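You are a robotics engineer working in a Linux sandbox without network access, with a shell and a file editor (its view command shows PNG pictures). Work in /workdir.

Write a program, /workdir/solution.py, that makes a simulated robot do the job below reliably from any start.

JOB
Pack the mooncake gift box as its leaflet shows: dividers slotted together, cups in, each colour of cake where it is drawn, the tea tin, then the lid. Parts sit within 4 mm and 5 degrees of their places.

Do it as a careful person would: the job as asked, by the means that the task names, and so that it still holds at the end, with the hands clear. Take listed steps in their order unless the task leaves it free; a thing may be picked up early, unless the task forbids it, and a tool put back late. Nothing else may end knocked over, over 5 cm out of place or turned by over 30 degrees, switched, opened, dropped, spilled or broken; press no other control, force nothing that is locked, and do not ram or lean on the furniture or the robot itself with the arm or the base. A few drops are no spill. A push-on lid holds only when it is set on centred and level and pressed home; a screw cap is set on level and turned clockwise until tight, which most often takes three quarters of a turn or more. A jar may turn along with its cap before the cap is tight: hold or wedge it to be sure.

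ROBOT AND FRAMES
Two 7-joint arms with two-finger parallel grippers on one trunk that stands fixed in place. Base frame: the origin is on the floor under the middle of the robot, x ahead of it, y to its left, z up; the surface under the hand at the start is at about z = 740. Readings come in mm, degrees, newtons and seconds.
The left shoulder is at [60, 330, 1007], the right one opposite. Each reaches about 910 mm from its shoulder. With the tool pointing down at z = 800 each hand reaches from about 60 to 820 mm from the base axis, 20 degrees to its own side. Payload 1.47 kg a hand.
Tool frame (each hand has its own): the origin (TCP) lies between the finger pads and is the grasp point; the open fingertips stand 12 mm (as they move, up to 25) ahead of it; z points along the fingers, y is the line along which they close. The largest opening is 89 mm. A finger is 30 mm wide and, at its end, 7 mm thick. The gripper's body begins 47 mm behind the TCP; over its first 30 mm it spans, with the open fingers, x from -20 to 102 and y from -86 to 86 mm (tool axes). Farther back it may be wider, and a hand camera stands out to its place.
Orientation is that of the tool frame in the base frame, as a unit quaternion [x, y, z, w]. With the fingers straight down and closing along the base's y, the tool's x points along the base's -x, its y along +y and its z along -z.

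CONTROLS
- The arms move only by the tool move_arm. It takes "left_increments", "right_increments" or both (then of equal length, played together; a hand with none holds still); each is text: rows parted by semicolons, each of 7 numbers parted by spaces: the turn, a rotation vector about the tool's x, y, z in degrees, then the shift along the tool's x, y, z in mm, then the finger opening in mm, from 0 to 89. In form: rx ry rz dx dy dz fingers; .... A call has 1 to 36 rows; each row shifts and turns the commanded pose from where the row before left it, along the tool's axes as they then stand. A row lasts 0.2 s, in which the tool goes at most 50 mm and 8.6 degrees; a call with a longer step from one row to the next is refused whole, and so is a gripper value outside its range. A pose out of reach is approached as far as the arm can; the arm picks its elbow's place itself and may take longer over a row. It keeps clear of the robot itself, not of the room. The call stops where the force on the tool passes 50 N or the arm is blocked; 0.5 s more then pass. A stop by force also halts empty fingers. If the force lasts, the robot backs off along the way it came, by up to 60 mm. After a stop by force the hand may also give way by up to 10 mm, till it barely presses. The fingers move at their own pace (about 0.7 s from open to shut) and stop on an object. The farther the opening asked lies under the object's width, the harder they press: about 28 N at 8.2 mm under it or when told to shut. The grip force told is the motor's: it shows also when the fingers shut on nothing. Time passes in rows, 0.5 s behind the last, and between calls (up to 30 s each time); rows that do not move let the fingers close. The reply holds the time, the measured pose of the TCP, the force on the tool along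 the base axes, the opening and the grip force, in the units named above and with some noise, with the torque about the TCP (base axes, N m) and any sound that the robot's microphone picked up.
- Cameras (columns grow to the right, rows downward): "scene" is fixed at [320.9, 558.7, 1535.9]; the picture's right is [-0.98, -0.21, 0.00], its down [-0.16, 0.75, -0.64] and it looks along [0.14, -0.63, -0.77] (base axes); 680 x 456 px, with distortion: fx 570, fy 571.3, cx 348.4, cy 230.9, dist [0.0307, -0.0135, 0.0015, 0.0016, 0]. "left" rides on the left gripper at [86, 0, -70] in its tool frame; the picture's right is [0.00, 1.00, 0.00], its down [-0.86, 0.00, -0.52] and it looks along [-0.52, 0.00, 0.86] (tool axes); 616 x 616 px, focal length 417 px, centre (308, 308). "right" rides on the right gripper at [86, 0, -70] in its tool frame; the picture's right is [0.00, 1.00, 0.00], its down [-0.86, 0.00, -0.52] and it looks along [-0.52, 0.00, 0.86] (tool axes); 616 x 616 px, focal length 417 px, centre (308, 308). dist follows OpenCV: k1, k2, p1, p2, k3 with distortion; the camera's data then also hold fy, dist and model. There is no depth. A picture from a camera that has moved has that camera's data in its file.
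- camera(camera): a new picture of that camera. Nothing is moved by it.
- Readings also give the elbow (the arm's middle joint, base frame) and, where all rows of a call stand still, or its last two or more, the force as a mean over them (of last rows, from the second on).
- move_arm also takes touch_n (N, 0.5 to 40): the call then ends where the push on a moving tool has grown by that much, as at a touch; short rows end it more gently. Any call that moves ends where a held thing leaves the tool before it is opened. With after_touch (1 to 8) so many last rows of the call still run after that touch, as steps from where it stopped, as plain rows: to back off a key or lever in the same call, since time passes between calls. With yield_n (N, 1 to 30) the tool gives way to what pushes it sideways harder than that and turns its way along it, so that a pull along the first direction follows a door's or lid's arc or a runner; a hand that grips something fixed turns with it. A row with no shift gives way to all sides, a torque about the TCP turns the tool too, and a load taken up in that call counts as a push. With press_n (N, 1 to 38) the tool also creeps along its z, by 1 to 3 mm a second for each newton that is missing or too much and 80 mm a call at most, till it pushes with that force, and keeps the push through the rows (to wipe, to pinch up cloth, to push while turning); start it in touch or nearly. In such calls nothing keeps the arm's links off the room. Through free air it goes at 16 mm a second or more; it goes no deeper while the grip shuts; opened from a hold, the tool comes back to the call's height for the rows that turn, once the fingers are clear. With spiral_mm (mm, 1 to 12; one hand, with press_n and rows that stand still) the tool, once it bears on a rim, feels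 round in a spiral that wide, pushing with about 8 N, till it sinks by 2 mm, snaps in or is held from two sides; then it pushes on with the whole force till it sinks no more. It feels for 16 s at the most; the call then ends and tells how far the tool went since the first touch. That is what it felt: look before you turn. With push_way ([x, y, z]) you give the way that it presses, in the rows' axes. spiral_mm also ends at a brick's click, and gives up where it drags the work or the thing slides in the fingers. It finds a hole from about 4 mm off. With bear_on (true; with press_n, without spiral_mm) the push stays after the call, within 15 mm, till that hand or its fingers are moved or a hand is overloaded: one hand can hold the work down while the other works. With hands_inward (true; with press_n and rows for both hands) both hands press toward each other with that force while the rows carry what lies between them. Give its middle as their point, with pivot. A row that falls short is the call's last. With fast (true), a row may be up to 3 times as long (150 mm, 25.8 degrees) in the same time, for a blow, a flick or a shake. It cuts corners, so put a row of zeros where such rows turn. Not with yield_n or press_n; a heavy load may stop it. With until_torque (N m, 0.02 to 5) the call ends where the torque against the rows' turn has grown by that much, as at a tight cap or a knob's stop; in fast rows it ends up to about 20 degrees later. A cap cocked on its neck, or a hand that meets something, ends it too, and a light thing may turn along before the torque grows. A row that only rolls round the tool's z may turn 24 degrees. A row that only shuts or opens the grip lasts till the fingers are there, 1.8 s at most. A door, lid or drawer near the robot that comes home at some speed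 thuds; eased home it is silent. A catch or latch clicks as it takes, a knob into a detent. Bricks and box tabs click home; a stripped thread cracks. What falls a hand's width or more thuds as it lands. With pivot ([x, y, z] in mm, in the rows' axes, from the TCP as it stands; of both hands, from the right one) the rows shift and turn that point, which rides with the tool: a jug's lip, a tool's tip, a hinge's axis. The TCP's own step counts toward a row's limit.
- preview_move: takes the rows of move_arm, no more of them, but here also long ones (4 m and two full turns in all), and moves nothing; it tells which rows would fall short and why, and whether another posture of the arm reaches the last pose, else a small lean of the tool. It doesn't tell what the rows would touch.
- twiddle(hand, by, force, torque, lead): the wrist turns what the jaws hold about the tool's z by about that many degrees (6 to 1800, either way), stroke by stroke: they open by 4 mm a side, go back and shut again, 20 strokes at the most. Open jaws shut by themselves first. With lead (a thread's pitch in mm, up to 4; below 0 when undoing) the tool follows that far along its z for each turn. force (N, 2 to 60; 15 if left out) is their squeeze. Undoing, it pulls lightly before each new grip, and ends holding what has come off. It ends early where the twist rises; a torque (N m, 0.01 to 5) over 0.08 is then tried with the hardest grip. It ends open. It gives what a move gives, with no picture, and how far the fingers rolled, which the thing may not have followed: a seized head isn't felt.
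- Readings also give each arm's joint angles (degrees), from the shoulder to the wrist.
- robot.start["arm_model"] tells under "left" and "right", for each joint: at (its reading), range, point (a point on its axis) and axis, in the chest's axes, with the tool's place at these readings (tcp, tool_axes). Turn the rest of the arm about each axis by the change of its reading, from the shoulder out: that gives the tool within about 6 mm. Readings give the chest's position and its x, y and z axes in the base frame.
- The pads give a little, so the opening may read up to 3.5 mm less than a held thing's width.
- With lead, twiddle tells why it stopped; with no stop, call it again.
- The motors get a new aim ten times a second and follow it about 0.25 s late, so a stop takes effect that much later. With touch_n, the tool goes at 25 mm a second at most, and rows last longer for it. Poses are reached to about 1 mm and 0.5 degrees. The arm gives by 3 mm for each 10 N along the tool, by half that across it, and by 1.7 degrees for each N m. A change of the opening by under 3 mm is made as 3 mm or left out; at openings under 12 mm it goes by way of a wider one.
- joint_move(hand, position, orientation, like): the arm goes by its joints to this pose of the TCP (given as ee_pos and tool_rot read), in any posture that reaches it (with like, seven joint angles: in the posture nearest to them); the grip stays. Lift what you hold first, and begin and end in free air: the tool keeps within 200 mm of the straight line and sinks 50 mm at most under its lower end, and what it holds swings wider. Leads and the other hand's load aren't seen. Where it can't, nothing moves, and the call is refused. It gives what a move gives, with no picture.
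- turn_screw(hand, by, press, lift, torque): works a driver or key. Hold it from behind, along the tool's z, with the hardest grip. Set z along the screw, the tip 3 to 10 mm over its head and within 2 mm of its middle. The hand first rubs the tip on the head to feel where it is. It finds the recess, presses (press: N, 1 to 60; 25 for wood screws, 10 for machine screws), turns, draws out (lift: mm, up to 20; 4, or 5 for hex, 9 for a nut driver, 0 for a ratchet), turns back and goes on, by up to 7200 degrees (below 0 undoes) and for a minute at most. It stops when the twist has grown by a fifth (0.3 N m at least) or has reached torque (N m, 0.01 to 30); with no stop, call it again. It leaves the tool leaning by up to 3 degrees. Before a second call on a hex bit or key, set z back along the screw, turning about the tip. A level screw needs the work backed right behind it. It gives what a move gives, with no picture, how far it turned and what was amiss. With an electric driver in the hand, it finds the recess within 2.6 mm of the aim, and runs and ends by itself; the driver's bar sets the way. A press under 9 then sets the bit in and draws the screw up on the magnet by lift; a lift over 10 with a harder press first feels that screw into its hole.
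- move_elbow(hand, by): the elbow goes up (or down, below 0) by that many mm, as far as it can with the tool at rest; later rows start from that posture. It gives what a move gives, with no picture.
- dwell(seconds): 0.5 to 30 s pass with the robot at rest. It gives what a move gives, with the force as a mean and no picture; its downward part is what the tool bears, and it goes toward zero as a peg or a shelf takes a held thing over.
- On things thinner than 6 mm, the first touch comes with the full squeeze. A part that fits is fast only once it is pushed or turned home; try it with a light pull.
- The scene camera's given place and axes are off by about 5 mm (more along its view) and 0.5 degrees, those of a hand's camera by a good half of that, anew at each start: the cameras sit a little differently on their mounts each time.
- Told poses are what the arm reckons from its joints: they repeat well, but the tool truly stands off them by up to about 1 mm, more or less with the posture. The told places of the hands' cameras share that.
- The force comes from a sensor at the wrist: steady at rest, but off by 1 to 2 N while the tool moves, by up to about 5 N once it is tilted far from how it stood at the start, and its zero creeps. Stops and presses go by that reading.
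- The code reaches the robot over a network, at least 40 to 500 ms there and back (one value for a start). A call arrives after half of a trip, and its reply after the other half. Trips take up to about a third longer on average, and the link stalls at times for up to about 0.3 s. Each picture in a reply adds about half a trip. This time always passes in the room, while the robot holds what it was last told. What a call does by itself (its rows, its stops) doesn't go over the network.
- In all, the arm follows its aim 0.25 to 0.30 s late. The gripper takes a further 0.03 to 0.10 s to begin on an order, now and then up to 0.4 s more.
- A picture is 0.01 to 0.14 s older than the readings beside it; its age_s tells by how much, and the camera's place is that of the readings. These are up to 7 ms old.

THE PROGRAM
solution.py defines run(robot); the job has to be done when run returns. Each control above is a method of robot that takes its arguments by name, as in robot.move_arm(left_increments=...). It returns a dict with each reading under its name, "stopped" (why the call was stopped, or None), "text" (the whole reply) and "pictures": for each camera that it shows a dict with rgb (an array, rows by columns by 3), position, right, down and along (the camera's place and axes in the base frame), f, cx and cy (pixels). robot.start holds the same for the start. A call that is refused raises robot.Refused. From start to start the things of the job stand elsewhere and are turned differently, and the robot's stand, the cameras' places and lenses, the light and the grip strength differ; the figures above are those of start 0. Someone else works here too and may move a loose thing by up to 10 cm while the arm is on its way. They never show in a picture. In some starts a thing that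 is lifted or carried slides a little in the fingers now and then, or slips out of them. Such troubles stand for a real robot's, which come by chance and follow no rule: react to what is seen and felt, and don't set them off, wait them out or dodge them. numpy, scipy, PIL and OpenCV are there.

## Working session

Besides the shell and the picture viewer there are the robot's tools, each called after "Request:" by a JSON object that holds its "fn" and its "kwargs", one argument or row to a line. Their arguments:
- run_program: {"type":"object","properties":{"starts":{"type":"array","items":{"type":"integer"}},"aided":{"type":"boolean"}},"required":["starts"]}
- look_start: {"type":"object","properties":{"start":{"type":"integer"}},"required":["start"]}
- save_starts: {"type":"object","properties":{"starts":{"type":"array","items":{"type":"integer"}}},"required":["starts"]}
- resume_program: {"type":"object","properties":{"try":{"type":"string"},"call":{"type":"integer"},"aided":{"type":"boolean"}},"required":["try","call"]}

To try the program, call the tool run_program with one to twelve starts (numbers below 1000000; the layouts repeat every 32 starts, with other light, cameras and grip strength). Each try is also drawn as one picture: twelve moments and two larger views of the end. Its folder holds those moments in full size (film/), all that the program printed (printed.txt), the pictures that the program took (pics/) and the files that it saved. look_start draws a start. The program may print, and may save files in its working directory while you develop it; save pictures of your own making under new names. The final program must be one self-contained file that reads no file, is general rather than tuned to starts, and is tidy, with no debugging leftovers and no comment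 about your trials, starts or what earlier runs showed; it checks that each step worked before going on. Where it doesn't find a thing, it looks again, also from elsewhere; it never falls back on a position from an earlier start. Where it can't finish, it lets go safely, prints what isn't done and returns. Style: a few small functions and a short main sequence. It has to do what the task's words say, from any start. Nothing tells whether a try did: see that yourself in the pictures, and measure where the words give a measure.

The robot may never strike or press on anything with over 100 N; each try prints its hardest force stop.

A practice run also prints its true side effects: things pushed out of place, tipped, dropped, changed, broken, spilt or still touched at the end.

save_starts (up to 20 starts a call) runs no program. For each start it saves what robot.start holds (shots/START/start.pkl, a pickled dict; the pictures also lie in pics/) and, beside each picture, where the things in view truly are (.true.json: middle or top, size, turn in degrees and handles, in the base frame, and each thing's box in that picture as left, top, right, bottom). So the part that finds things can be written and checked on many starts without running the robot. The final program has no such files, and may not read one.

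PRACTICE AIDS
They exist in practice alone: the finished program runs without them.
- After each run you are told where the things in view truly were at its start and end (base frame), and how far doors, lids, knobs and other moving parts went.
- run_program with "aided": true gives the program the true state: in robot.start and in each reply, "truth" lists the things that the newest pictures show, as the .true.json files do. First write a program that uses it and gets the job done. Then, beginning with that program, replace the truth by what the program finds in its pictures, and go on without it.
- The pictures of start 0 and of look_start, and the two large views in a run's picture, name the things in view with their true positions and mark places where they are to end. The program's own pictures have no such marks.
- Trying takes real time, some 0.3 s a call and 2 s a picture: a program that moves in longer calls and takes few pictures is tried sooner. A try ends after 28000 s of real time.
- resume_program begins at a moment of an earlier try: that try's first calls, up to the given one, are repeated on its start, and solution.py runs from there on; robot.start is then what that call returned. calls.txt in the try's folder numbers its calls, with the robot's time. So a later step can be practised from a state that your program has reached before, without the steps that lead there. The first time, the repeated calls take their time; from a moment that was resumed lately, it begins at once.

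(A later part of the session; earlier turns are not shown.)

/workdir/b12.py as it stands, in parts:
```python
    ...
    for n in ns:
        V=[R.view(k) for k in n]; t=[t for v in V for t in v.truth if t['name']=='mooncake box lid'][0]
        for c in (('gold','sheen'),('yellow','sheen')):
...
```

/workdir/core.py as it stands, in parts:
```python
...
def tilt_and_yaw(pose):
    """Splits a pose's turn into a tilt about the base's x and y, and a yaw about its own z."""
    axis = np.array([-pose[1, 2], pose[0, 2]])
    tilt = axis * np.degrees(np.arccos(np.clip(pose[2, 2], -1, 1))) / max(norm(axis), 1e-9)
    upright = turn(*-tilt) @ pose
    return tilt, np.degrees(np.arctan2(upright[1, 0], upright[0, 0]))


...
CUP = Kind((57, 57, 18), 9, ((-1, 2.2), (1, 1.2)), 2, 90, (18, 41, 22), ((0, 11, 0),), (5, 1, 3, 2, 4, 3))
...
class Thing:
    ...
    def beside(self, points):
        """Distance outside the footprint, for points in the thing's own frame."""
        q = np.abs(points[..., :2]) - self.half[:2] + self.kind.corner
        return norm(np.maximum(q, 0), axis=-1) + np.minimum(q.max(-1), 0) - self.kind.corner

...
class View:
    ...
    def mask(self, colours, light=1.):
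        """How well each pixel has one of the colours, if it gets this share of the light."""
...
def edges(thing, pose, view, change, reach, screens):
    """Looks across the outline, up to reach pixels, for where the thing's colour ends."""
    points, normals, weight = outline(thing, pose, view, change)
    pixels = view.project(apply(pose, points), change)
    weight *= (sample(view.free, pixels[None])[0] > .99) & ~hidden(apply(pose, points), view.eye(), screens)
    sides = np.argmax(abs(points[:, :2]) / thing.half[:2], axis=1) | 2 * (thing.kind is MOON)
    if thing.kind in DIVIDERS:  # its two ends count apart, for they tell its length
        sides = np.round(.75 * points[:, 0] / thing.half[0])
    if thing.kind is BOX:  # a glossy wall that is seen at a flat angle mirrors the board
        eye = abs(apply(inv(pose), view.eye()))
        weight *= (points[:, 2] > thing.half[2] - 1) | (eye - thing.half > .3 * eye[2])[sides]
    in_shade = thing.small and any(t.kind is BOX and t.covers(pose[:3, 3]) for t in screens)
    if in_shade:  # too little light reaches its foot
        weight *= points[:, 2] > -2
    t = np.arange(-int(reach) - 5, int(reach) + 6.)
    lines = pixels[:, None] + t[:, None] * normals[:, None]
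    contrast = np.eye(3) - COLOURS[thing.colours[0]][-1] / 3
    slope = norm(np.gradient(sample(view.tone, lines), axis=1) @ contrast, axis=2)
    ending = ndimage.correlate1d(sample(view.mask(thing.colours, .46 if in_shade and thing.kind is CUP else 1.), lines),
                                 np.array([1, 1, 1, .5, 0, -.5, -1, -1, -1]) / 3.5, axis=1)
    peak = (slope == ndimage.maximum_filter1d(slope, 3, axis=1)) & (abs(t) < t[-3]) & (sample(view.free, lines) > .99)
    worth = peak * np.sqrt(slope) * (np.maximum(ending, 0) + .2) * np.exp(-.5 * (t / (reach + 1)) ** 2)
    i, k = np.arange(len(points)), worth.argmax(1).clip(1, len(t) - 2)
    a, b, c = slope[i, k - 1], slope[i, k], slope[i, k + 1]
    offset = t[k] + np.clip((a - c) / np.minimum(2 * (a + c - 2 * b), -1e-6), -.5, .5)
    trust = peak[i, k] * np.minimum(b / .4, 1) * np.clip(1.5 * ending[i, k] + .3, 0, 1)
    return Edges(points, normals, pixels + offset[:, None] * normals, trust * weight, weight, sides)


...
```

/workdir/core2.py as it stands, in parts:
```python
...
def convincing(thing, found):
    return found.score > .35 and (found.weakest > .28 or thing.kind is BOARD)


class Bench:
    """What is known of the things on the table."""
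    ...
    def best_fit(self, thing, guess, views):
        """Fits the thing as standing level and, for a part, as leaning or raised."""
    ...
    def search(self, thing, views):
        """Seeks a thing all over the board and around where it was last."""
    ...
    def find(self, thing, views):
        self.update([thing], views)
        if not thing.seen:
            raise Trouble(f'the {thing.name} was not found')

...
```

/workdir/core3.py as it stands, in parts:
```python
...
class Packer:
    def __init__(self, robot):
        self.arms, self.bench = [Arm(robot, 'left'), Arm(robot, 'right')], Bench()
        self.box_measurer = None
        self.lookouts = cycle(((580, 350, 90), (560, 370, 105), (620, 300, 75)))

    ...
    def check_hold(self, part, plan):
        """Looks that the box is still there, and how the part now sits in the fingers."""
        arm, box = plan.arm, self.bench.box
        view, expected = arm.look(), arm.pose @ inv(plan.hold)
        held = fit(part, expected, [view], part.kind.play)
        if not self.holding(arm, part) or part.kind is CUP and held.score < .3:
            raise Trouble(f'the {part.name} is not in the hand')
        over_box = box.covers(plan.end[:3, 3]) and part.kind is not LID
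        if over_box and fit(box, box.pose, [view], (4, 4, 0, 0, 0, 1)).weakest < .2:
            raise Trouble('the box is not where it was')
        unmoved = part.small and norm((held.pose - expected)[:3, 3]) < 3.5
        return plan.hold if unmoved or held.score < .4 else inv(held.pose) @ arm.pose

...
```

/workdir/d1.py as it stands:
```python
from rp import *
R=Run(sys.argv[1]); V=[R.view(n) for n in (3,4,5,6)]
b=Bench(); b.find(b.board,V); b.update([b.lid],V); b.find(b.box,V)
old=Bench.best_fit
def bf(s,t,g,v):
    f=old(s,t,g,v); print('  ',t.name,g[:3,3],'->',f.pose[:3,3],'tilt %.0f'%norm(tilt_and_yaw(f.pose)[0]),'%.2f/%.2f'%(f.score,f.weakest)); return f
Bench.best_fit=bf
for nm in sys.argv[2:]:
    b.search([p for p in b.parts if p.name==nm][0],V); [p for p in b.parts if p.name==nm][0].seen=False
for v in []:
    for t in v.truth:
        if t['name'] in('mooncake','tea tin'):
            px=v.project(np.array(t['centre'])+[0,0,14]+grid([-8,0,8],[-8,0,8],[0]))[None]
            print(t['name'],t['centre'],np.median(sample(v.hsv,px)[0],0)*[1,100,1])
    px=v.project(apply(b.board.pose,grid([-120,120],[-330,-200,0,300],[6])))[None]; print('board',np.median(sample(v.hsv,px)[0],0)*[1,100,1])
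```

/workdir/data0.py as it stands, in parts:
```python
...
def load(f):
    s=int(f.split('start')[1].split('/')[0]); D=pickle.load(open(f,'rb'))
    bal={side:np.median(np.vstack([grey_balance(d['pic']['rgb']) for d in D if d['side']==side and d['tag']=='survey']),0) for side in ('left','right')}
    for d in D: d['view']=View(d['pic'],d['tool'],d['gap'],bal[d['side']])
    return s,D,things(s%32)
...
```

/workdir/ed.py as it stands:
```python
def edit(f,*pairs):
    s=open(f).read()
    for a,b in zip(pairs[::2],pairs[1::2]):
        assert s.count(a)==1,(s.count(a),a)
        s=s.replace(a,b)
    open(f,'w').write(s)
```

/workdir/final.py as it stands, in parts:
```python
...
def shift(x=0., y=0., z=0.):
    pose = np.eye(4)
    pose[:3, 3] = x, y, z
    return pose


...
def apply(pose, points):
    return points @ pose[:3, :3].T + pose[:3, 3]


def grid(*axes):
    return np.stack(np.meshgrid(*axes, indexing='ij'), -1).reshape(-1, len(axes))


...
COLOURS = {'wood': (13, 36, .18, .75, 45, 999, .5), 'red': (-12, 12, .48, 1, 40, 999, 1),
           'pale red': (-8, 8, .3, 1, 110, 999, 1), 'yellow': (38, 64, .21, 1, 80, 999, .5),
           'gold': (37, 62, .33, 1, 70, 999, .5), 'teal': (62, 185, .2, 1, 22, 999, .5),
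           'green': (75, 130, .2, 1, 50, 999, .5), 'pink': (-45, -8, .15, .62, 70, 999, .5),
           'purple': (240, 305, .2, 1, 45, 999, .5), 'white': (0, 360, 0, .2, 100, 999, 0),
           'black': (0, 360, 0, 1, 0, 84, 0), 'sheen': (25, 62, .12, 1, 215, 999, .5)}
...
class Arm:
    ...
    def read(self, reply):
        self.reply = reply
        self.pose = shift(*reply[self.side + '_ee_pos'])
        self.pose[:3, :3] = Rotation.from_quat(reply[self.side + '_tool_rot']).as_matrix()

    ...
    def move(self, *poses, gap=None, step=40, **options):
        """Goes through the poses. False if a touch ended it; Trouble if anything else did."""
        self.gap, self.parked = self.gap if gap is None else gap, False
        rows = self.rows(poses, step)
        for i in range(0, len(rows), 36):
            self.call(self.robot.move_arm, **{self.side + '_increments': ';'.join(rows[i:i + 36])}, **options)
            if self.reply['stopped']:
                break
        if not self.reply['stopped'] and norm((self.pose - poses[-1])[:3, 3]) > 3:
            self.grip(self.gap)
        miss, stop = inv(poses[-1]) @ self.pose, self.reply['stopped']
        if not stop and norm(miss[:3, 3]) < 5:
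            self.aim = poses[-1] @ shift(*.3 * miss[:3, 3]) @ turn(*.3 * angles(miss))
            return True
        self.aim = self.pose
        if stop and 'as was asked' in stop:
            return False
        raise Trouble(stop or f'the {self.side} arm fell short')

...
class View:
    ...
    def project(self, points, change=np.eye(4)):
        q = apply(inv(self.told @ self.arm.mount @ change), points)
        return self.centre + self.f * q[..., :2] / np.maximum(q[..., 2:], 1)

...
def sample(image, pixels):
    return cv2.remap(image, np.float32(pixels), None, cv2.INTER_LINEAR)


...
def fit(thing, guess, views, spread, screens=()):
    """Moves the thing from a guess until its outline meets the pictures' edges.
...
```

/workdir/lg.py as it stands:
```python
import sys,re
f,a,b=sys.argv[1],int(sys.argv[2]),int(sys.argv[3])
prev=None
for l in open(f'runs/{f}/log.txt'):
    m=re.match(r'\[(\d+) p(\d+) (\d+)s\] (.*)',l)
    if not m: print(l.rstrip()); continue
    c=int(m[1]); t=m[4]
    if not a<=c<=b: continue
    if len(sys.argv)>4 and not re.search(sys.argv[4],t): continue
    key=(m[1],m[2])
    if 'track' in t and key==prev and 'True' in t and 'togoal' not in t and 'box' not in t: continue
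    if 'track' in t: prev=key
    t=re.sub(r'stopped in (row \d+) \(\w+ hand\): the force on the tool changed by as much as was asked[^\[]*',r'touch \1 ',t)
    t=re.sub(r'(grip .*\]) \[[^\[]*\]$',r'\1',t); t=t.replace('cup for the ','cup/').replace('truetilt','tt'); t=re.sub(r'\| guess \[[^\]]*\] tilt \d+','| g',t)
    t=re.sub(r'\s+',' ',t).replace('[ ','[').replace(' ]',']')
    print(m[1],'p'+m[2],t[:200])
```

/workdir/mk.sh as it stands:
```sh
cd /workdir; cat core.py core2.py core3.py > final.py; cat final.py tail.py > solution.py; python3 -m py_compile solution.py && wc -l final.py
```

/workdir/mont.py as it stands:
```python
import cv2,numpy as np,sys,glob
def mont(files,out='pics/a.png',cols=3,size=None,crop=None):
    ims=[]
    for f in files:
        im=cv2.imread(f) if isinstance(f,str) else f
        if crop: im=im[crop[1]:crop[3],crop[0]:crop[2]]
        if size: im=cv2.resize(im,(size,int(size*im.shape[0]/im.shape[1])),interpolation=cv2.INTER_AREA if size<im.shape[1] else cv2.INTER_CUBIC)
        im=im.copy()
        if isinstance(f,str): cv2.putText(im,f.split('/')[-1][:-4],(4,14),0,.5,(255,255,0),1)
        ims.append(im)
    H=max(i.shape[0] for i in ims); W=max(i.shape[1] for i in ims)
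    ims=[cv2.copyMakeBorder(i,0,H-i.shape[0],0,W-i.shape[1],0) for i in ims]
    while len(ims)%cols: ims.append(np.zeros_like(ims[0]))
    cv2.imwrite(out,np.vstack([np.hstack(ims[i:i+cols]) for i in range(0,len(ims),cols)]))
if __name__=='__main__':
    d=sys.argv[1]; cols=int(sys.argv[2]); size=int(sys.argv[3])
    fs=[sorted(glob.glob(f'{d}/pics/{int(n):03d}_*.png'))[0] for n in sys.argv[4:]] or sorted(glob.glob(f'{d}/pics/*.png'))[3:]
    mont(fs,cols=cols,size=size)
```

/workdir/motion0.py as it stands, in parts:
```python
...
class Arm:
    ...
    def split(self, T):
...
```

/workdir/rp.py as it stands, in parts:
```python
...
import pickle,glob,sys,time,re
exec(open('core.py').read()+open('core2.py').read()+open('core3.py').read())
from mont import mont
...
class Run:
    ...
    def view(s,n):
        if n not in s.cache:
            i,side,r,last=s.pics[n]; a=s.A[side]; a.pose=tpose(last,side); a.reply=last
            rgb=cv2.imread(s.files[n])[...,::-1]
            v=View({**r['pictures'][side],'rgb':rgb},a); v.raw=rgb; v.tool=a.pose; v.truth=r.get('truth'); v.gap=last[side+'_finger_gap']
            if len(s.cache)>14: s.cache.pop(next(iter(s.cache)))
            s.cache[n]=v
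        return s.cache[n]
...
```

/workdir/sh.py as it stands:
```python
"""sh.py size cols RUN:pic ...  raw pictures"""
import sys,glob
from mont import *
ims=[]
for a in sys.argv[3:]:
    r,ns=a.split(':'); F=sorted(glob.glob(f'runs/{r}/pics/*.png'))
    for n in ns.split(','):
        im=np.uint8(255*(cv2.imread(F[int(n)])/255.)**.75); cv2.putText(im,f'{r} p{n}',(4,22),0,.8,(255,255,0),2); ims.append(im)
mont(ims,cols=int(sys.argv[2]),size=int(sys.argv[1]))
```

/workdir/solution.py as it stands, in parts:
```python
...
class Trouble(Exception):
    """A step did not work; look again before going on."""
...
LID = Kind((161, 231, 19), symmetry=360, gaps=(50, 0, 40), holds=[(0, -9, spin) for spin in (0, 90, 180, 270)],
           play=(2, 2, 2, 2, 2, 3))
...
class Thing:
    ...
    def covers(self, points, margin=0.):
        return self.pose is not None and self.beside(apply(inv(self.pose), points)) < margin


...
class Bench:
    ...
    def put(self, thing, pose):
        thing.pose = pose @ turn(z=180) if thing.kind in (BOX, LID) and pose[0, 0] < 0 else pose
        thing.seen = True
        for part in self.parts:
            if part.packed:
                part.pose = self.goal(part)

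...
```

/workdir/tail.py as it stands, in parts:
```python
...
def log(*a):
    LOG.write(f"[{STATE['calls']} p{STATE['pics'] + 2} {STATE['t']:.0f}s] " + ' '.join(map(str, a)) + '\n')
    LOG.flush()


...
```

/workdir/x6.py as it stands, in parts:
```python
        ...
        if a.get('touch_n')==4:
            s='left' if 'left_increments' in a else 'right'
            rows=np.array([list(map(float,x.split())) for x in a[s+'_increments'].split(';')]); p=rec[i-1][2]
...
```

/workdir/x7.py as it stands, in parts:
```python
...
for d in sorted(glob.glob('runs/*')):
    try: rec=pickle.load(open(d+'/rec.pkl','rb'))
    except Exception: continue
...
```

```bash
cd /workdir; python3 ev.py '023*'; grep -c "stop: " runs/023*/log.txt | tr '\n' ' '; grep -H TROUBLE runs/023*/log.txt | cut -c6-120; cat runs/023_start63/printed.txt | tail -5
```

```text
runs/023_start59 15 worst ('cake cup', 0) 2.3 dz 0.0 tilt 0 yaw 1.0 all [2.3 1.7 1.6 1.4 1.3 1.3]
runs/023_start60 15 worst ('lid', 0) 2.2 dz 0.0 tilt 0 yaw 1.0 all [2.2 2.  1.8 1.6 1.5 1.3]
runs/023_start61 15 worst ('cake cup', 1) 1.9 dz 0.0 tilt 0 yaw 1.0 all [1.9 1.8 1.4 1.4 1.  1. ]
runs/023_start62 15 worst ('lid', 0) 2.0 dz 0.0 tilt 0 yaw 1.0 all [2.  1.2 1.2 1.1 1.1 1. ]
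runs/023_start63 15 worst ('lid', 0) 2.2 dz 0.0 tilt 0 yaw 0.0 all [2.2 2.1 1.7 1.6 1.1 1.1]
runs/023_start66 15 worst ('tea tin', 0) 1.8 dz 0.0 tilt 0 yaw 0.0 all [1.8 1.2 1.2 1.2 1.2 1.2]
runs/023_start67 15 worst ('mooncake', 0) 1.7 dz 0.0 tilt 0 yaw 1.0 all [1.7 1.5 1.4 1.4 1.3 1. ]
runs/023_start69 15 worst ('mooncake', 2) 2.3 dz 0.0 tilt 0 yaw 1.0 all [2.3 2.2 1.7 1.6 1.3 1.1]
runs/023_start70 15 worst ('mooncake', 4) 1.6 dz 0.0 tilt 0 yaw 1.0 all [1.6 1.2 1.1 1.  0.9 0.8]
runs/023_start71 15 worst ('cake cup', 4) 1.6 dz 0.0 tilt 0 yaw 1.0 all [1.6 1.4 1.3 1.2 1.1 1. ]
runs/023_start72 15 worst ('tea tin', 0) 1.9 dz 0.0 tilt 0 yaw 1.0 all [1.9 1.8 1.4 1.3 1.  1. ]
runs/023_start75 15 worst ('cake cup', 3) 2.6 dz 0.0 tilt 0 yaw 1.0 all [2.6 2.  1.5 1.3 1.1 1. ]
runs/023_start59/log.txt:3 runs/023_start60/log.txt:7 runs/023_start61/log.txt:4 runs/023_start62/log.txt:2 runs/023_start63/log.txt:4 runs/023_start66/log.txt:8 runs/023_start67/log.txt:4 runs/023_start69/log.txt:5 runs/023_start70/log.txt:3 runs/023_start71/log.txt:13 runs/023_start72/log.txt:4 runs/023_start75/log.txt:4 023_start63/log.txt:[403 p117 871s] TROUBLE stopped in row 5 (right hand): the held thing left the tool; the comman
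023_start66/log.txt:[123 p36 250s] TROUBLE stopped in row 9 (left hand): the held thing left the tool; the commande
023_start66/log.txt:[444 p136 851s] TROUBLE the white cake is not where it was thought to be
023_start71/log.txt:[106 p28 201s] TROUBLE stopped in row 6 (left hand): the held thing left the tool; the commande
green cake: stopped in row 5 (right hand): the held thing left the tool; the commanded pose is now the measured one
```

```bash
cd /workdir && python3 lg.py 023_start66 0 40 'search'; python3 lg.py 023_start66 430 540; python3 sh.py 400 3 023_start66:5,6,135,136,139,140
```

```text
11 p6  search board [591.3 -100. 746.] 0
11 p6  search lid [667. 134.1 761.5] 0
11 p6  search box [536.6 -100.7 776.] 0
37 p18  search long divider [541.7 149.4 770.] 0
37 p18  search short divider [450.8 148.9 770.] 0
37 p18  search short divider [496.4 149.4 770.] 0
37 p18  search cup/yellow cake [719.7 -55.3 761.] 0
37 p18  search cup/pink cake [656.4 -446.8 761.] 0
37 p18  search cup/green cake [685.8 -235.2 761.] 0
37 p18  search cup/white cake [680.1 -343.9 761.] 0
37 p18  search cup/purple cake [664. -153.2 761.] 0
37 p18  search tea tin [476.6 -345.7 772.5] 0
37 p18  search yellow cake [560.7 -361.2 767.5] 0
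37 p18  search pink cake [572.3 -250.3 767.5] 0
37 p18  search green cake [570.7 -432.8 767.5] 0
37 p18  search white cake [760.7 -354.7 767.5] 0
37 p18  search purple cake [408.4 -450.7 764.5] 23
432 p131  rebox 0.94/0.89 [1.3 1.4] [538.7 -99.7 776.] tilt 0 ERR [-0.3 0.3 0.] tt 0 dyaw -0.0
432 p131  track white cake True 0.53/0.46/0.50 [760.5 -355.2 767.5] tilt 0 ERR [-1.5 -0.2 0.5] tt 0
439 p134  rebox 0.96/0.93 [-1.2 -1.3] [537.5 -101. 776.] tilt 0 ERR [-1.5 -1. 0.] tt 0 dyaw 0.1
444 p136  track white cake False 0.29/0.27/0.25 [762.3 -353.2 767.5] tilt 0 ERR [0.3 1.8 0.5] tt 0
444 p136 TROUBLE the white cake is not where it was thought to be
455 p140  track lid True 0.78/0.53/0.72 [667. 134.4 761.5] tilt 0 ERR [-0. -0.6 0.] tt 0 dyaw 0.0
455 p140  track box True 0.83/0.77/0.79 [537.3 -100.3 776.] tilt 0 ERR [-1.7 -0.3 0.] tt 0 dyaw 0.2
461 p143  rebox 0.95/0.93 [0. -0.6] [537.3 -101. 776.] tilt 0 ERR [-1.7 -1. 0.] tt 0 dyaw 0.0
468 p146  rebox 0.95/0.92 [1. 1.2] [538.4 -99.7 776.] tilt 0 ERR [-0.6 0.3 0.] tt 0 dyaw -0.0
468 p146  track white cake True 0.48/0.40/0.42 [760.7 -354.6 767.5] tilt 0 ERR [-1.3 0.4 0.5] tt 0
475 p149  rebox 0.95/0.91 [-1.1 -1.4] [537.3 -101.1 776.] tilt 0 ERR [-1.7 -1.1 0.] tt 0 dyaw 0.1
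480 p151  track white cake True 0.40/0.37/0.40 [760.7 -355. 767.5] tilt 0 ERR [-1.3 0. 0.5] tt 0
480 p151 PLAN white cake right lean 7 [-4.1 49.1 603.6] [18.3 71.7 569.5] to [672.3 -94.3 768.]
484 p151  grip 40 (1.5s): 42.1 6.0 [758.9 -357.1 787.2] [0.8, 0.6, 0.5]
487 p152  held white cake 0.83 moved [1. -0.1 -1.5] [-0.1 -0.7 0.] [671. -93.9 844.3] tilt 1 ERR [-1. 1.1 -0.7] tt 0 | g ERR [-1. 0.1 0.8] tt 0
492 p152  stop: touch row 24 [671.8, -96.7, 787.2] [1.2, 0.3, 1.0]
494 p152  grip 51 (1.5s): 50.7 0.0 [672.6 -97.1 786.9] [0.9, 0.6, 0.6]
505 p157  rebox 0.96/0.93 [0.2 0.1] [537.5 -101. 776.] tilt 0 ERR [-1.5 -1. 0.] tt 0 dyaw 0.1
505 p157  track white cake True 0.75/0.76/0.72 [672.8 -94.6 767.5] tilt 0 ERR [-1.2 -0.6 0.5] tt 0
509 p159  track white cake True 0.71/0.73/0.70 [673. -95.4 767.5] tilt 0 ERR [-1. -1.4 0.5] tt 0
509 p159 PLAN white cake right lean 0 [20.9 249. 581.2] [19.5 205.6 393.2] to [500.3 -174.1 775.5]
515 p159  grip 40 (1.5s): 42.1 4.7 [673. -94.9 793.1] [0.2, 0.2, 0.9]
518 p160  held white cake 0.66 moved [0.4 -0. -0.8] [-0. -1.2 -0.] [500.7 -175.4 851.4] tilt 1 ERR [-1.3 -1.4 -0.6] tt 0 | g ERR [-1. -1.1 0.2] tt 0
518 p160  hoverbox 0.79/0.70 [537.3 -100.8 776.] tilt 0 ERR [-1.7 -0.8 0.] tt 0 dyaw 0.1
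525 p160  grip 51 (1.5s): 50.3 0.1 [500.1 -174. 799.9] [1.0, 0.4, 0.6]
536 p165  rebox 0.95/0.90 [-0.2 -0.1] [537.3 -101.1 776.] tilt 0 ERR [-1.7 -1.1 0.] tt 0 dyaw 0.1
536 p165  track white cake True 0.81/0.79/0.77 [499.8 -174.7 775.] tilt 0 ERR [-1.2 -1.7 0.] tt 0 togoal [-0.3 -0.5 0.]
536 p165 PACKED white cake
540 p167  track purple cake True 0.81/0.84/0.79 [408.2 -449.6 763.7] tilt 25 ERR [-0.8 0.4 0.7] tt 23
540 p167 PLAN purple cake right lean 7 [-33.9 305.7 212.7] [18.3 251.7 569.5] to [672.3 -94.3 768.]
```

View /workdir/pics/a.png

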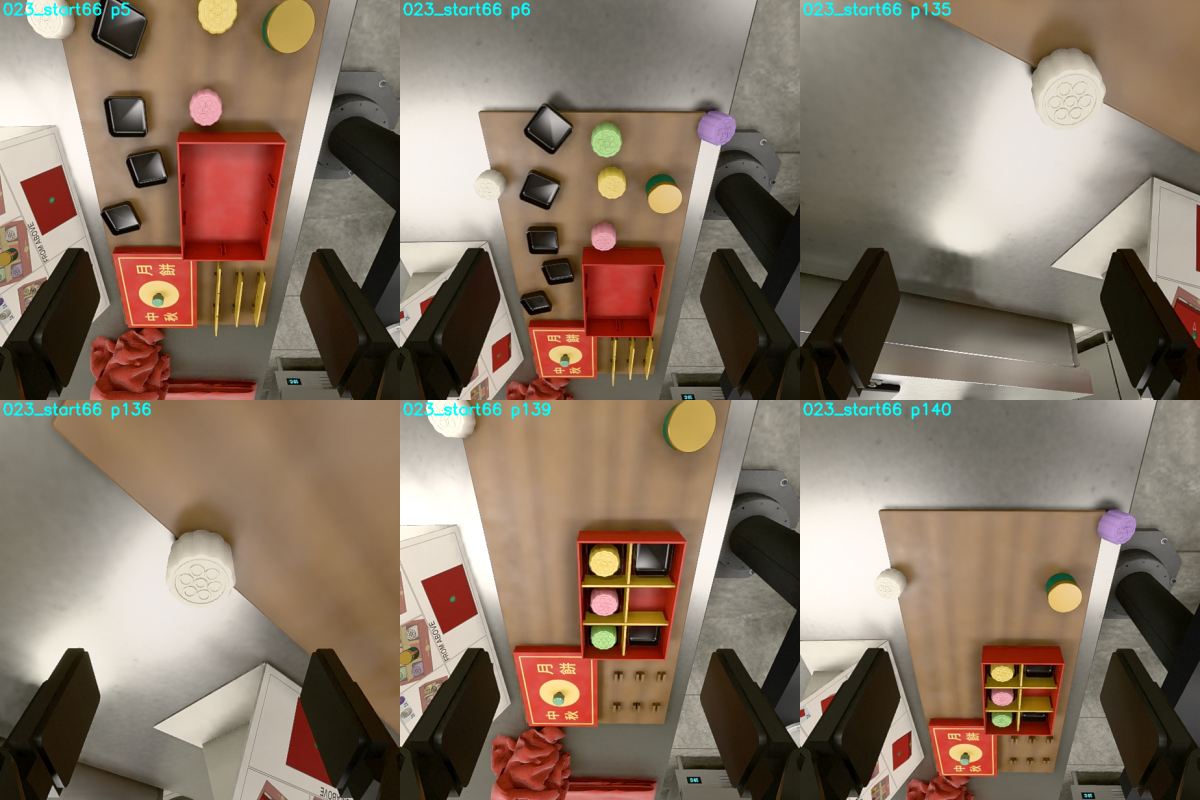

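```bash
cd /workdir && cat > b14.py <<'E'
"""White cake measurements with several colours."""
from rp import *
COLOURS['c1']=(15,90,.045,.2,100,999,0); COLOURS['c2']=(15,90,.03,.2,100,999,0); COLOURS['c3']=(15,90,.06,.2,100,999,0)
for d in sorted(sum((glob.glob('runs/'+p) for p in sys.argv[1:]),[])):
    R=Run(d[5:]); b=Bench(); out=[]; part=b.parts[-4]
    m=re.search(r'p(\d+) \d+s\]   track white cake \w+ \S+ \[(.*?)\].*\n.*(PLAN|TROUBLE the) white cake',R.log)
    if not m: continue
    p=np.array(m[2].split(),float)
    m2=re.search(r'p(\d+) \d+s\] PACKED white cake',R.log)
    for n in [(3,4,5,6),(int(m[1])-1,int(m[1])),(int(m2[1])-4,int(m2[1])-3)]:
        V=[R.view(k) for k in n]
        if len(out)>8: p=np.array(re.findall(r'track white cake \w+ \S+ \[(.*?)\]',R.log[:m2.start()])[-1].split(),float)
        t=min([t for v in V for t in v.truth if t['name']=='mooncake'],key=lambda t:norm(p-t['centre']))
        for c in ('white','c2','c1','c3'):
            part.colours=(c,)
            f=fit(part,shift(2,2,0)@shift(*t['centre']) if c=='white' else g,V,(10,10,10,22,22,0) if t['tilt'] else (10,10)); g=f.pose
            out.append('%d'%(100*f.score))
        px=V[-1].project(apply(f.pose,grid([-12,0,12],[-12,0,12],[14])))[None]
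        out.append(str(np.median(sample(V[-1].hsv,px)[0],0)*[1,100,1]//1).replace('.','').replace('  ',' ')+' |')
    print(d[5:],*out,flush=True)
E
(python3 b14.py '019*' '021_start4*' 021_start50 '022_start5[1-4]' > o1.txt 2>&1 &) ; python3 b14.py  '022_start5[6-8]' '023*'; sleep 2; cat o1.txt
```

```text
022_start56 67 45 40 38 [ 34  3 181] | 65 58 51 46 [ 39  3 181] | 54 50 43 41 [ 30  2 169] |
022_start57 28 27 30 31 [43 74 23] | 48 46 40 31 [ 55  1 215] | 53 39 37 35 [243  1 209] |
022_start58 76 66 56 49 [ 32  4 220] | 69 66 57 51 [ 31  4 223] | 62 56 48 42 [ 25  3 214] |
023_start59 74 40 39 37 [179  0 227] | 73 41 39 38 [181  2 227] | 69 40 38 36 [180  0 227] |
023_start60 67 38 37 35 [229  2 224] | 70 46 40 36 [206  1 224] | 62 38 37 34 [216  2 218] |
023_start61 75 48 44 43 [ 47  3 201] | 73 63 58 54 [ 50  1 217] | 64 53 49 45 [ 43  1 219] |
023_start62 76 44 41 38 [179  0 237] | 73 45 42 39 [179  0 237] | 61 38 36 34 [179  1 237] |
023_start63 73 46 44 42 [242  0 222] | 79 55 52 46 [187  0 244] | 58 29 28 27 [179  0 248] |
023_start66 45 48 50 47 [ 39  1 220] | 28 44 42 39 [ 40  1 211] | 62 49 45 43 [ 19  1 205] |
023_start67 74 51 49 45 [142  0 223] | 65 51 45 41 [ 47  1 218] | 56 45 43 40 [104  0 224] |
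023_start69 62 36 35 33 [ 53  4 239] | 75 65 59 51 [ 26  2 227] | 69 60 55 53 [ 59  2 239] |
023_start70 49 58 58 56 [ 18  4 232] | 42 47 42 46 [179  0 246] | 60 38 38 36 [179  0 246] |
023_start71 84 52 50 48 [179  0 241] | 80 51 46 43 [179  0 241] | 73 47 45 41 [224  1 234] |
023_start72 63 50 48 46 [300  0 246] | 74 50 45 40 [291  1 243] | 64 41 41 37 [320  1 232] |
023_start75 70 52 43 37 [ 31  1 251] | 76 70 64 55 [ 33  2 251] | 60 40 38 35 [300  0 251] |
019_start1 45 35 35 32 [191  1 216] | 42 39 37 35 [213  2 212] | 65 48 46 42 [213  1 216] |
019_start10 75 55 53 50 [ 21  2 220] | 74 56 54 49 [300  0 247] | 66 41 41 41 [300  1 247] |
019_start23 56 43 41 37 [234  1 221] | 37 37 34 30 [ 36  2 201] | 57 42 41 38 [118  1 218] |
019_start4 69 45 44 42 [235  4 203] | 77 47 45 42 [230  4 212] | 60 35 34 32 [260  2 212] |
019_start9 78 61 54 49 [ 24  4 230] | 70 55 53 48 [ 15  3 245] | 59 39 39 39 [300  0 246] |
021_start4 77 49 49 45 [239  4 201] | 81 48 46 43 [236  4 213] | 61 37 36 35 [245  2 216] |
021_start44 69 42 41 39 [ 30  1 245] | 73 51 50 46 [ 27  1 231] | 64 41 41 40 [300  0 249] |
021_start46 61 47 45 39 [ 34  4 224] | 75 61 58 55 [ 38  3 236] | 56 51 46 39 [219  0 248] |
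021_start47 79 55 54 51 [209  0 233] | 76 54 48 43 [246  0 224] | 62 42 40 37 [229  2 224] |
021_start48 54 37 35 33 [ 27  2 226] | 60 50 48 46 [ 25  4 239] | 55 42 42 41 [300  0 247] |
021_start49 52 33 32 31 [162  0 236] | 64 49 46 40 [ 60  0 232] | 58 42 41 39 [170  0 238] |
021_start50 74 49 46 43 [ 36  2 220] | 68 56 52 47 [ 52  1 238] | 58 46 43 41 [ 30  1 232] |
022_start51 70 44 43 41 [180  0 232] | 81 64 59 56 [208  1 204] | 63 42 39 37 [221  2 207] |
022_start52 84 59 56 53 [146  0 242] | 73 60 54 48 [ 33  2 221] | 61 46 44 42 [168  0 242] |
022_start53 42 47 43 38 [42 72 19] | 63 70 64 49 [ 42  4 190] | 60 51 46 44 [ 51  2 236] |
022_start54 65 37 36 34 [184  3 240] | 78 53 52 48 [180  0 240] | 65 43 41 39 [180  1 240] |
```

```bash
cd /workdir && cat > b15.py <<'E'
"""White cake: search with rivals, close look, and empty places."""
from rp import *
for d in sorted(sum((glob.glob('runs/'+p) for p in sys.argv[1:]),[])):
    R=Run(d[5:]); b=Bench(); part=b.parts[-4]
    m=re.search(r'p(\d+) \d+s\]   track white cake \w+ \S+ \[(.*?)\].*\n.*(PLAN|TROUBLE the) white cake',R.log)
    if not m: continue
    p=np.array(m[2].split(),float); V=[R.view(n) for n in (3,4,5,6)]; C=[R.view(int(m[1])-1),R.view(int(m[1]))]
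    t=min([t for v in C for t in v.truth if t['name']=='mooncake'],key=lambda t:norm(p-t['centre']))
    b.find(b.board,V); F=[]; old=Bench.best_fit
    def bf(s,t,g,v):
        f=old(s,t,g,v); F.append(f); return f
    Bench.best_fit=bf; b.search(part,V); Bench.best_fit=old
    me=max([f.score for f in F if norm(f.pose[:3,3]-t['centre'])<15]+[0]); ot=max([f.score for f in F if norm(f.pose[:3,3]-t['centre'])>25]+[0])
    f=b.best_fit(part,part.pose,C); em=max(b.best_fit(part,shift(*xy)@part.pose,C).score for xy in ((70,0),(-70,0),(0,70),(0,-70)))
    print(d[5:],'edge %.0f'%b.board.beside(apply(inv(b.board.pose),p)),'survey %d/%d close %d/%d e%.1f t%.0f/%d empty %d'%(100*me,100*ot,100*f.score,100*f.weakest,norm(f.pose[:3,3]-t['centre']),norm(tilt_and_yaw(f.pose)[0]),t['tilt'],100*em),flush=True)
E
A="019_start1 019_start23 022_start53 022_start57 021_start49"; B="023_start66 023_start70 021_start48 023_start72 023_start69"
(python3 b15.py $A > o1.txt 2>&1 &) ; python3 b15.py $B; sleep 4; cat o1.txt
python3 - <<'E'
from ed import edit
edit('core.py',"""    ending = ndimage.correlate1d(sample(view.mask(thing.colours, .46 if in_shade and thing.kind is CUP else 1.), lines),
                                 np.array([1, 1, 1, .5, 0, -.5, -1, -1, -1]) / 3.5, axis=1)
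""","""    colour = sample(view.mask(thing.colours, .46 if in_shade and thing.kind is CUP else 1.), lines)
    beyond = -.7 if 'white' in thing.colours else -1  # the steel table looks white as well
    ending = ndimage.correlate1d(colour, np.r_[1, 1, 1, .5, 0, beyond * np.r_[.5, 1, 1, 1]] / 3.5, axis=1)
""")
E
echo; (python3 b15.py $A > o1.txt 2>&1 &) ; python3 b15.py $B; sleep 4; cat o1.txt
```

```text
021_start48 edge -139 survey 55/28 close 63/59 e1.1 t0/0 empty 14
023_start66 edge 1 survey 47/24 close 28/24 e1.9 t0/0 empty 6
023_start69 edge -170 survey 63/23 close 77/76 e0.7 t0/0 empty 12
023_start70 edge 11 survey 52/30 close 68/67 e3.1 t30/30 empty 18
023_start72 edge -33 survey 65/28 close 75/72 e0.5 t0/0 empty 3
019_start1 edge -1 survey 44/28 close 42/43 e2.3 t0/0 empty 12
019_start23 edge 9 survey 62/26 close 64/59 e1.8 t29/26 empty 18
021_start49 edge -139 survey 53/20 close 64/61 e0.7 t0/0 empty 13
022_start53 edge 12 survey 55/21 close 68/64 e2.6 t27/26 empty 21
Traceback (most recent call last):
  File "/workdir/b15.py", line 14, in <module>
    f=b.best_fit(part,part.pose,C); em=max(b.best_fit(part,shift(*xy)@part.pose,C).score for xy in ((70,0),(-70,0),(0,70),(0,-70)))
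  File "<string>", line 487, in best_fit
TypeError: 'NoneType' object is not subscriptable

021_start48 edge -139 survey 55/32 close 63/59 e1.1 t0/0 empty 16
023_start66 edge 1 survey 67/29 close 52/51 e1.6 t0/0 empty 7
023_start69 edge -170 survey 69/30 close 77/76 e0.7 t0/0 empty 12
023_start70 edge 11 survey 63/34 close 77/75 e2.7 t30/30 empty 19
023_start72 edge -33 survey 75/32 close 76/75 e0.5 t0/0 empty 6
019_start1 edge -1 survey 58/36 close 55/53 e2.3 t0/0 empty 19
019_start23 edge 9 survey 72/29 close 71/69 e1.8 t28/26 empty 21
021_start49 edge -139 survey 53/27 close 64/61 e0.7 t0/0 empty 13
022_start53 edge 12 survey 66/27 close 73/71 e2.5 t27/26 empty 25
022_start57 edge 17 survey 47/32 close 64/62 e1.4 t25/22 empty 21
```

```bash
cd /workdir && python3 - <<'E'
import re,glob,collections,numpy as np
S=collections.defaultdict(list)
for f in glob.glob('runs/023*/log.txt')+glob.glob('runs/022_start5[1-8]/log.txt'):
    for m in re.finditer(r'track (\w+)[^\n]*? True ([\d.]+)/([\d.]+)/([\d.]+)',open(f).read()): S[m[1]].append((float(m[2]),float(m[4])))
for k,v in S.items(): print(k,np.sort(np.array(v),0)[:3].T.tolist())
E
for r in 022_start57 019_start1 023_start66 023_start70 022_start53 019_start23; do python3 d1.py $r 'white cake' | awk '{printf "%s ", $NF} END {print ""}'; done; python3 sh.py 400 2 022_start57:3,4,5,6
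```

```text
lid [[0.56, 0.56, 0.58], [0.29, 0.29, 0.33]]
long [[0.77, 0.79, 0.79], [0.56, 0.57, 0.58]]
short [[0.47, 0.49, 0.7], [0.43, 0.46, 0.53]]
cup [[0.48, 0.49, 0.52], [0.43, 0.45, 0.47]]
yellow [[0.68, 0.69, 0.71], [0.58, 0.59, 0.66]]
pink [[0.6, 0.6, 0.62], [0.51, 0.57, 0.57]]
green [[0.69, 0.72, 0.72], [0.57, 0.59, 0.68]]
white [[0.4, 0.48, 0.53], [0.4, 0.42, 0.49]]
purple [[0.66, 0.71, 0.76], [0.57, 0.72, 0.73]]
tea [[0.5, 0.57, 0.59], [0.47, 0.57, 0.57]]
box [[0.68, 0.69, 0.75], [0.59, 0.62, 0.67]]
0.48/0.54 0.26/0.32 0.33/0.27 0.14/0.21 0.22/0.11 
0.60/0.57 0.34/0.11 0.32/0.17 0.26/0.12 0.36/0.17 
0.68/0.62 0.24/0.23 0.27/0.24 0.17/0.15 0.29/0.18 
0.65/0.59 0.29/0.24 0.18/0.12 0.35/0.15 0.29/0.14 
0.66/0.69 0.26/0.32 0.26/0.18 0.28/0.35 0.25/0.33 
0.73/0.70 0.20/0.18 0.24/0.15 0.26/0.27 0.30/0.20 
```

View /workdir/pics/a.png

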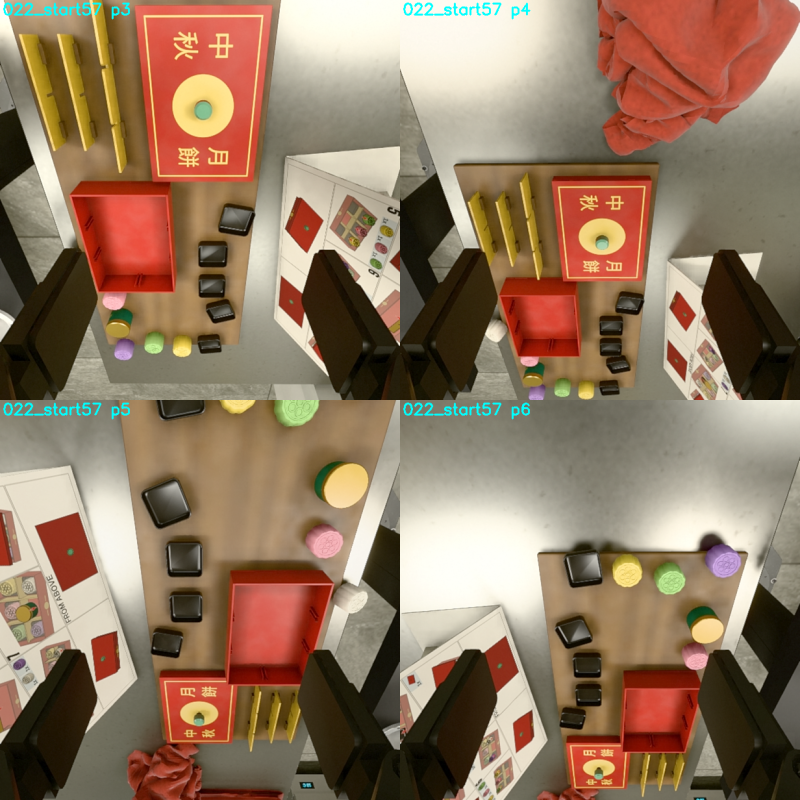

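```bash
cd /workdir && python3 - <<'E'
from ed import edit
edit('core2.py',"found.score > .35","found.score > .38")
edit('core3.py',"(560, 370, 105)","(510, 370, 105)")
import pickle,glob,numpy as np
for d in sorted(glob.glob('runs/*')):
    try: rec=pickle.load(open(d+'/rec.pkl','rb'))
    except Exception: continue
    for i,(n,a,r) in enumerate(rec):
        if 'left the tool' in (r.get('stopped') or ''):
            s='left' if 'left_increments' in a else 'right'; p=rec[i-1][2]
            T=[t for k in range(i,min(i+25,len(rec))) for t in rec[k][2].get('truth') or [] if 'centre' in t and 'board' not in t['name'] and t['name']!='mooncake box']
            t=min(T,key=lambda t:np.linalg.norm(np.subtract(t['centre'],r[s+'_ee_pos'])[:2])) if T else {}
            print(d[5:],i,r['stopped'][11:17],'of',a[s+'_increments'].count(';')+1,'moved',np.subtract(r[s+'_ee_pos'],p[s+'_ee_pos']).round(),t.get('name'),t.get('centre'),'tilt',t.get('tilt'))
E
```

```text
012_start1 373 row 3  of 3 moved [ 0. -0.  0.] mooncake [571.0, -194.0, 767.0] tilt 0
012_start1 411 row 3  of 3 moved [ 0. -0.  0.] mooncake [572.0, -194.0, 767.0] tilt 0
012_start7 425 row 6  of 9 moved [-1.  0. 47.] tea tin [490.0, -238.0, 772.0] tilt 0
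013_start1 355 row 6  of 6 moved [-0.  0. -0.] mooncake [706.0, -77.0, 767.0] tilt 0
013_start1 358 row 6  of 6 moved [ 0. -0. -1.] mooncake [706.0, -77.0, 767.0] tilt 0
013_start1 391 row 6  of 6 moved [-0. -0. -1.] mooncake [572.0, -193.0, 767.0] tilt 0
013_start1 393 row 6  of 6 moved [ 0. -0.  0.] mooncake [572.0, -193.0, 767.0] tilt 0
013_start1 394 row 6  of 6 moved [0. 0. 0.] mooncake [572.0, -193.0, 767.0] tilt 0
013_start1 395 row 6  of 6 moved [0. 0. 0.] mooncake [572.0, -193.0, 767.0] tilt 0
013_start13 304 row 6  of 6 moved [0. 0. 0.] mooncake [636.0, -223.0, 844.0] tilt 0
013_start13 306 row 6  of 6 moved [-0. -0.  0.] mooncake [636.0, -223.0, 844.0] tilt 0
013_start13 307 row 6  of 6 moved [-0.  0.  0.] mooncake [636.0, -223.0, 844.0] tilt 0
013_start13 334 row 6  of 6 moved [-0. -0. -1.] mooncake [498.0, -175.0, 767.0] tilt 0
013_start13 367 row 6  of 6 moved [0. 0. 1.] mooncake [627.0, -337.0, 767.0] tilt 0
013_start13 369 row 6  of 6 moved [-0.  0.  0.] mooncake [627.0, -337.0, 767.0] tilt 0
013_start13 370 row 6  of 6 moved [ 0. -0.  0.] mooncake [627.0, -337.0, 767.0] tilt 0
013_start13 401 row 6  of 6 moved [0. 0. 1.] mooncake [612.0, -156.0, 845.0] tilt 0
013_start13 432 row 6  of 6 moved [ 0. -0.  0.] mooncake [553.0, -402.0, 838.0] tilt 23
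013_start13 434 row 6  of 6 moved [ 0. -0.  0.] mooncake [553.0, -402.0, 838.0] tilt 23
013_start4 298 row 6  of 6 moved [0. 0. 0.] mooncake [556.0, -183.0, 767.0] tilt 0
013_start5 419 row 6  of 6 moved [-0.  0. -0.] mooncake [626.0, -216.0, 767.0] tilt 0
013_start5 422 row 6  of 6 moved [-0.  0.  0.] mooncake [626.0, -216.0, 767.0] tilt 0
013_start5 448 row 6  of 6 moved [0. 0. 0.] mooncake [487.0, -153.0, 767.0] tilt 0
013_start5 449 row 6  of 6 moved [-0.  0.  0.] mooncake [487.0, -153.0, 767.0] tilt 0
013_start5 451 row 6  of 6 moved [0. 0. 0.] mooncake [487.0, -153.0, 767.0] tilt 0
013_start5 452 row 6  of 6 moved [ 0. -0.  0.] mooncake [487.0, -153.0, 767.0] tilt 0
013_start5 524 row 6  of 6 moved [-0.  0. -0.] mooncake [645.0, -342.0, 767.0] tilt 0
013_start5 555 row 6  of 6 moved [ 0.  0. -1.] mooncake [618.0, -135.0, 767.0] tilt 0
013_start5 558 row 6  of 6 moved [0. 0. 0.] mooncake [618.0, -135.0, 767.0] tilt 0
013_start5 559 row 6  of 6 moved [ 0. -0.  0.] mooncake [618.0, -135.0, 767.0] tilt 0
013_start5 560 row 6  of 6 moved [-0. -0. -0.] mooncake [618.0, -135.0, 767.0] tilt 0
013_start8 271 row 6  of 6 moved [0. 0. 0.] mooncake [600.0, -287.0, 767.0] tilt 0
013_start8 272 row 6  of 6 moved [0. 0. 0.] mooncake [600.0, -287.0, 767.0] tilt 0
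013_start8 301 row 6  of 6 moved [-0.  1.  0.] mooncake [421.0, -150.0, 837.0] tilt 22
013_start8 329 row 6  of 6 moved [-0. -0.  0.] mooncake [594.0, -353.0, 767.0] tilt 0
013_start8 331 row 6  of 6 moved [-0. -0.  0.] mooncake [594.0, -353.0, 767.0] tilt 0
013_start8 358 row 6  of 6 moved [0. 0. 0.] mooncake [759.0, -313.0, 767.0] tilt 0
013_start8 359 row 6  of 6 moved [-0.  0.  0.] mooncake [759.0, -313.0, 767.0] tilt 0
013_start8 360 row 6  of 6 moved [-0.  0.  0.] mooncake [759.0, -313.0, 767.0] tilt 0
013_start8 390 row 6  of 6 moved [0. 0. 0.] mooncake [733.0, -326.0, 844.0] tilt 0
013_start8 423 row 6  of 6 moved [-0. -0. -1.] mooncake [490.0, -384.0, 767.0] tilt 0
013_start8 425 row 6  of 6 moved [0. 0. 0.] mooncake [490.0, -384.0, 767.0] tilt 0
013_start8 468 row 6  of 6 moved [-0.  0.  0.] mooncake [489.0, -384.0, 767.0] tilt 0
013_start8 508 row 6  of 6 moved [0. 0. 0.] mooncake [489.0, -385.0, 845.0] tilt 0
019_start4 64 row 6  of 9 moved [-0. -0. 39.] short divider [492.0, 252.0, 770.0] tilt 1
021_start44 108 row 5  of 9 moved [ 0.  1. 38.] short divider [445.0, 189.0, 770.0] tilt 1
021_start44 488 row 9  of 9 moved [-0.  0. 77.] tea tin [474.0, -331.0, 772.0] tilt 0
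021_start51 346 row 3  of 9 moved [ 4. 10. 14.] tea tin [518.0, -137.0, 772.0] tilt 0
022_start51 379 row 9  of 9 moved [-0. -1. 78.] mooncake [604.0, -124.0, 767.0] tilt 0
022_start59 457 row 6  of 9 moved [ 0. -1. 48.] long divider [598.0, 235.0, 770.0] tilt 1
023_start63 403 row 5  of 9 moved [ 1.  1. 37.] mooncake [619.0, 80.0, 767.0] tilt 0
023_start66 123 row 9  of 9 moved [ 0.  0. 68.] short divider [498.0, 147.0, 770.0] tilt 0
023_start71 106 row 6  of 9 moved [-0.  1. 48.] short divider [461.0, 248.0, 770.0] tilt 0
```

```bash
cd /workdir && python3 - <<'E'
from ed import edit
edit('core3.py',"""        over_box = box.covers(plan.end[:3, 3]) and part.kind is not LID
        if over_box and fit(box, box.pose, [view], (4, 4, 0, 0, 0, 1)).weakest < .2:
            raise Trouble('the box is not where it was')
""","""        if box.covers(plan.end[:3, 3]) and part.kind is not LID:
            below = fit(box, box.pose, [view], (4, 4, 0, 0, 0, 1))
            if below.weakest < .2 or norm((below.pose - box.pose)[:3, 3]) > 4:
                raise Trouble('the box is not where it was')
""")
E
grep -h hoverbox runs/02[123]*/log.txt | python3 -c "
import sys,re,numpy as np
a=np.array([[float(m[1]),float(m[2]),np.linalg.norm(np.array(m[3].split(),float))] for m in re.finditer(r'hoverbox (\S+)/(\S+) .*?ERR \[(.*?)\]',sys.stdin.read())]); print(len(a),np.sort(a,0)[[0,1,2,3,-4,-3,-2,-1]].T)"
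cat > fake.py <<'E'


def faked():
    old, done = Packer.approach, set()

    def approach(self, part):
        bench, i = self.bench, self.bench.parts.index(part)
        if i in done:
            return old(self, part)
        done.add(i)
        rng = np.random.default_rng(int(abs(bench.board.pose[0, 3])) * 100 + i)
        mode = rng.integers(4)
        a, d = rng.uniform(0, 6.28), rng.uniform(25, 100)
        move = shift(d * np.cos(a), d * np.sin(a))
        log('FAKE', part.name, ['none', 'before look', 'after look', 'box'][mode], move[:2, 3])
        if mode == 1:
            part.pose = move @ part.pose
        plan = old(self, part)
        if mode == 2:
            part.pose = move @ part.pose
            plan = plan._replace(start=move @ plan.start)
        if mode == 3:
            if bench.box.covers(plan.end[:3, 3]):
                plan = plan._replace(end=move @ plan.end)
            bench.put(bench.box, move @ bench.box.pose)
        return plan
    Packer.approach = approach


faked()
E
sh mk.sh; cat fake.py >> solution.py
```

```text
384 [[0.42       0.47       0.48       0.51       1.         1.
  1.         1.        ]
 [0.21       0.21       0.23       0.28       0.93       0.93
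  0.93       0.93      ]
 [0.         0.1        0.1        0.1        2.28035085 2.43515913
  2.55538647 2.77308492]]
817 final.py
```

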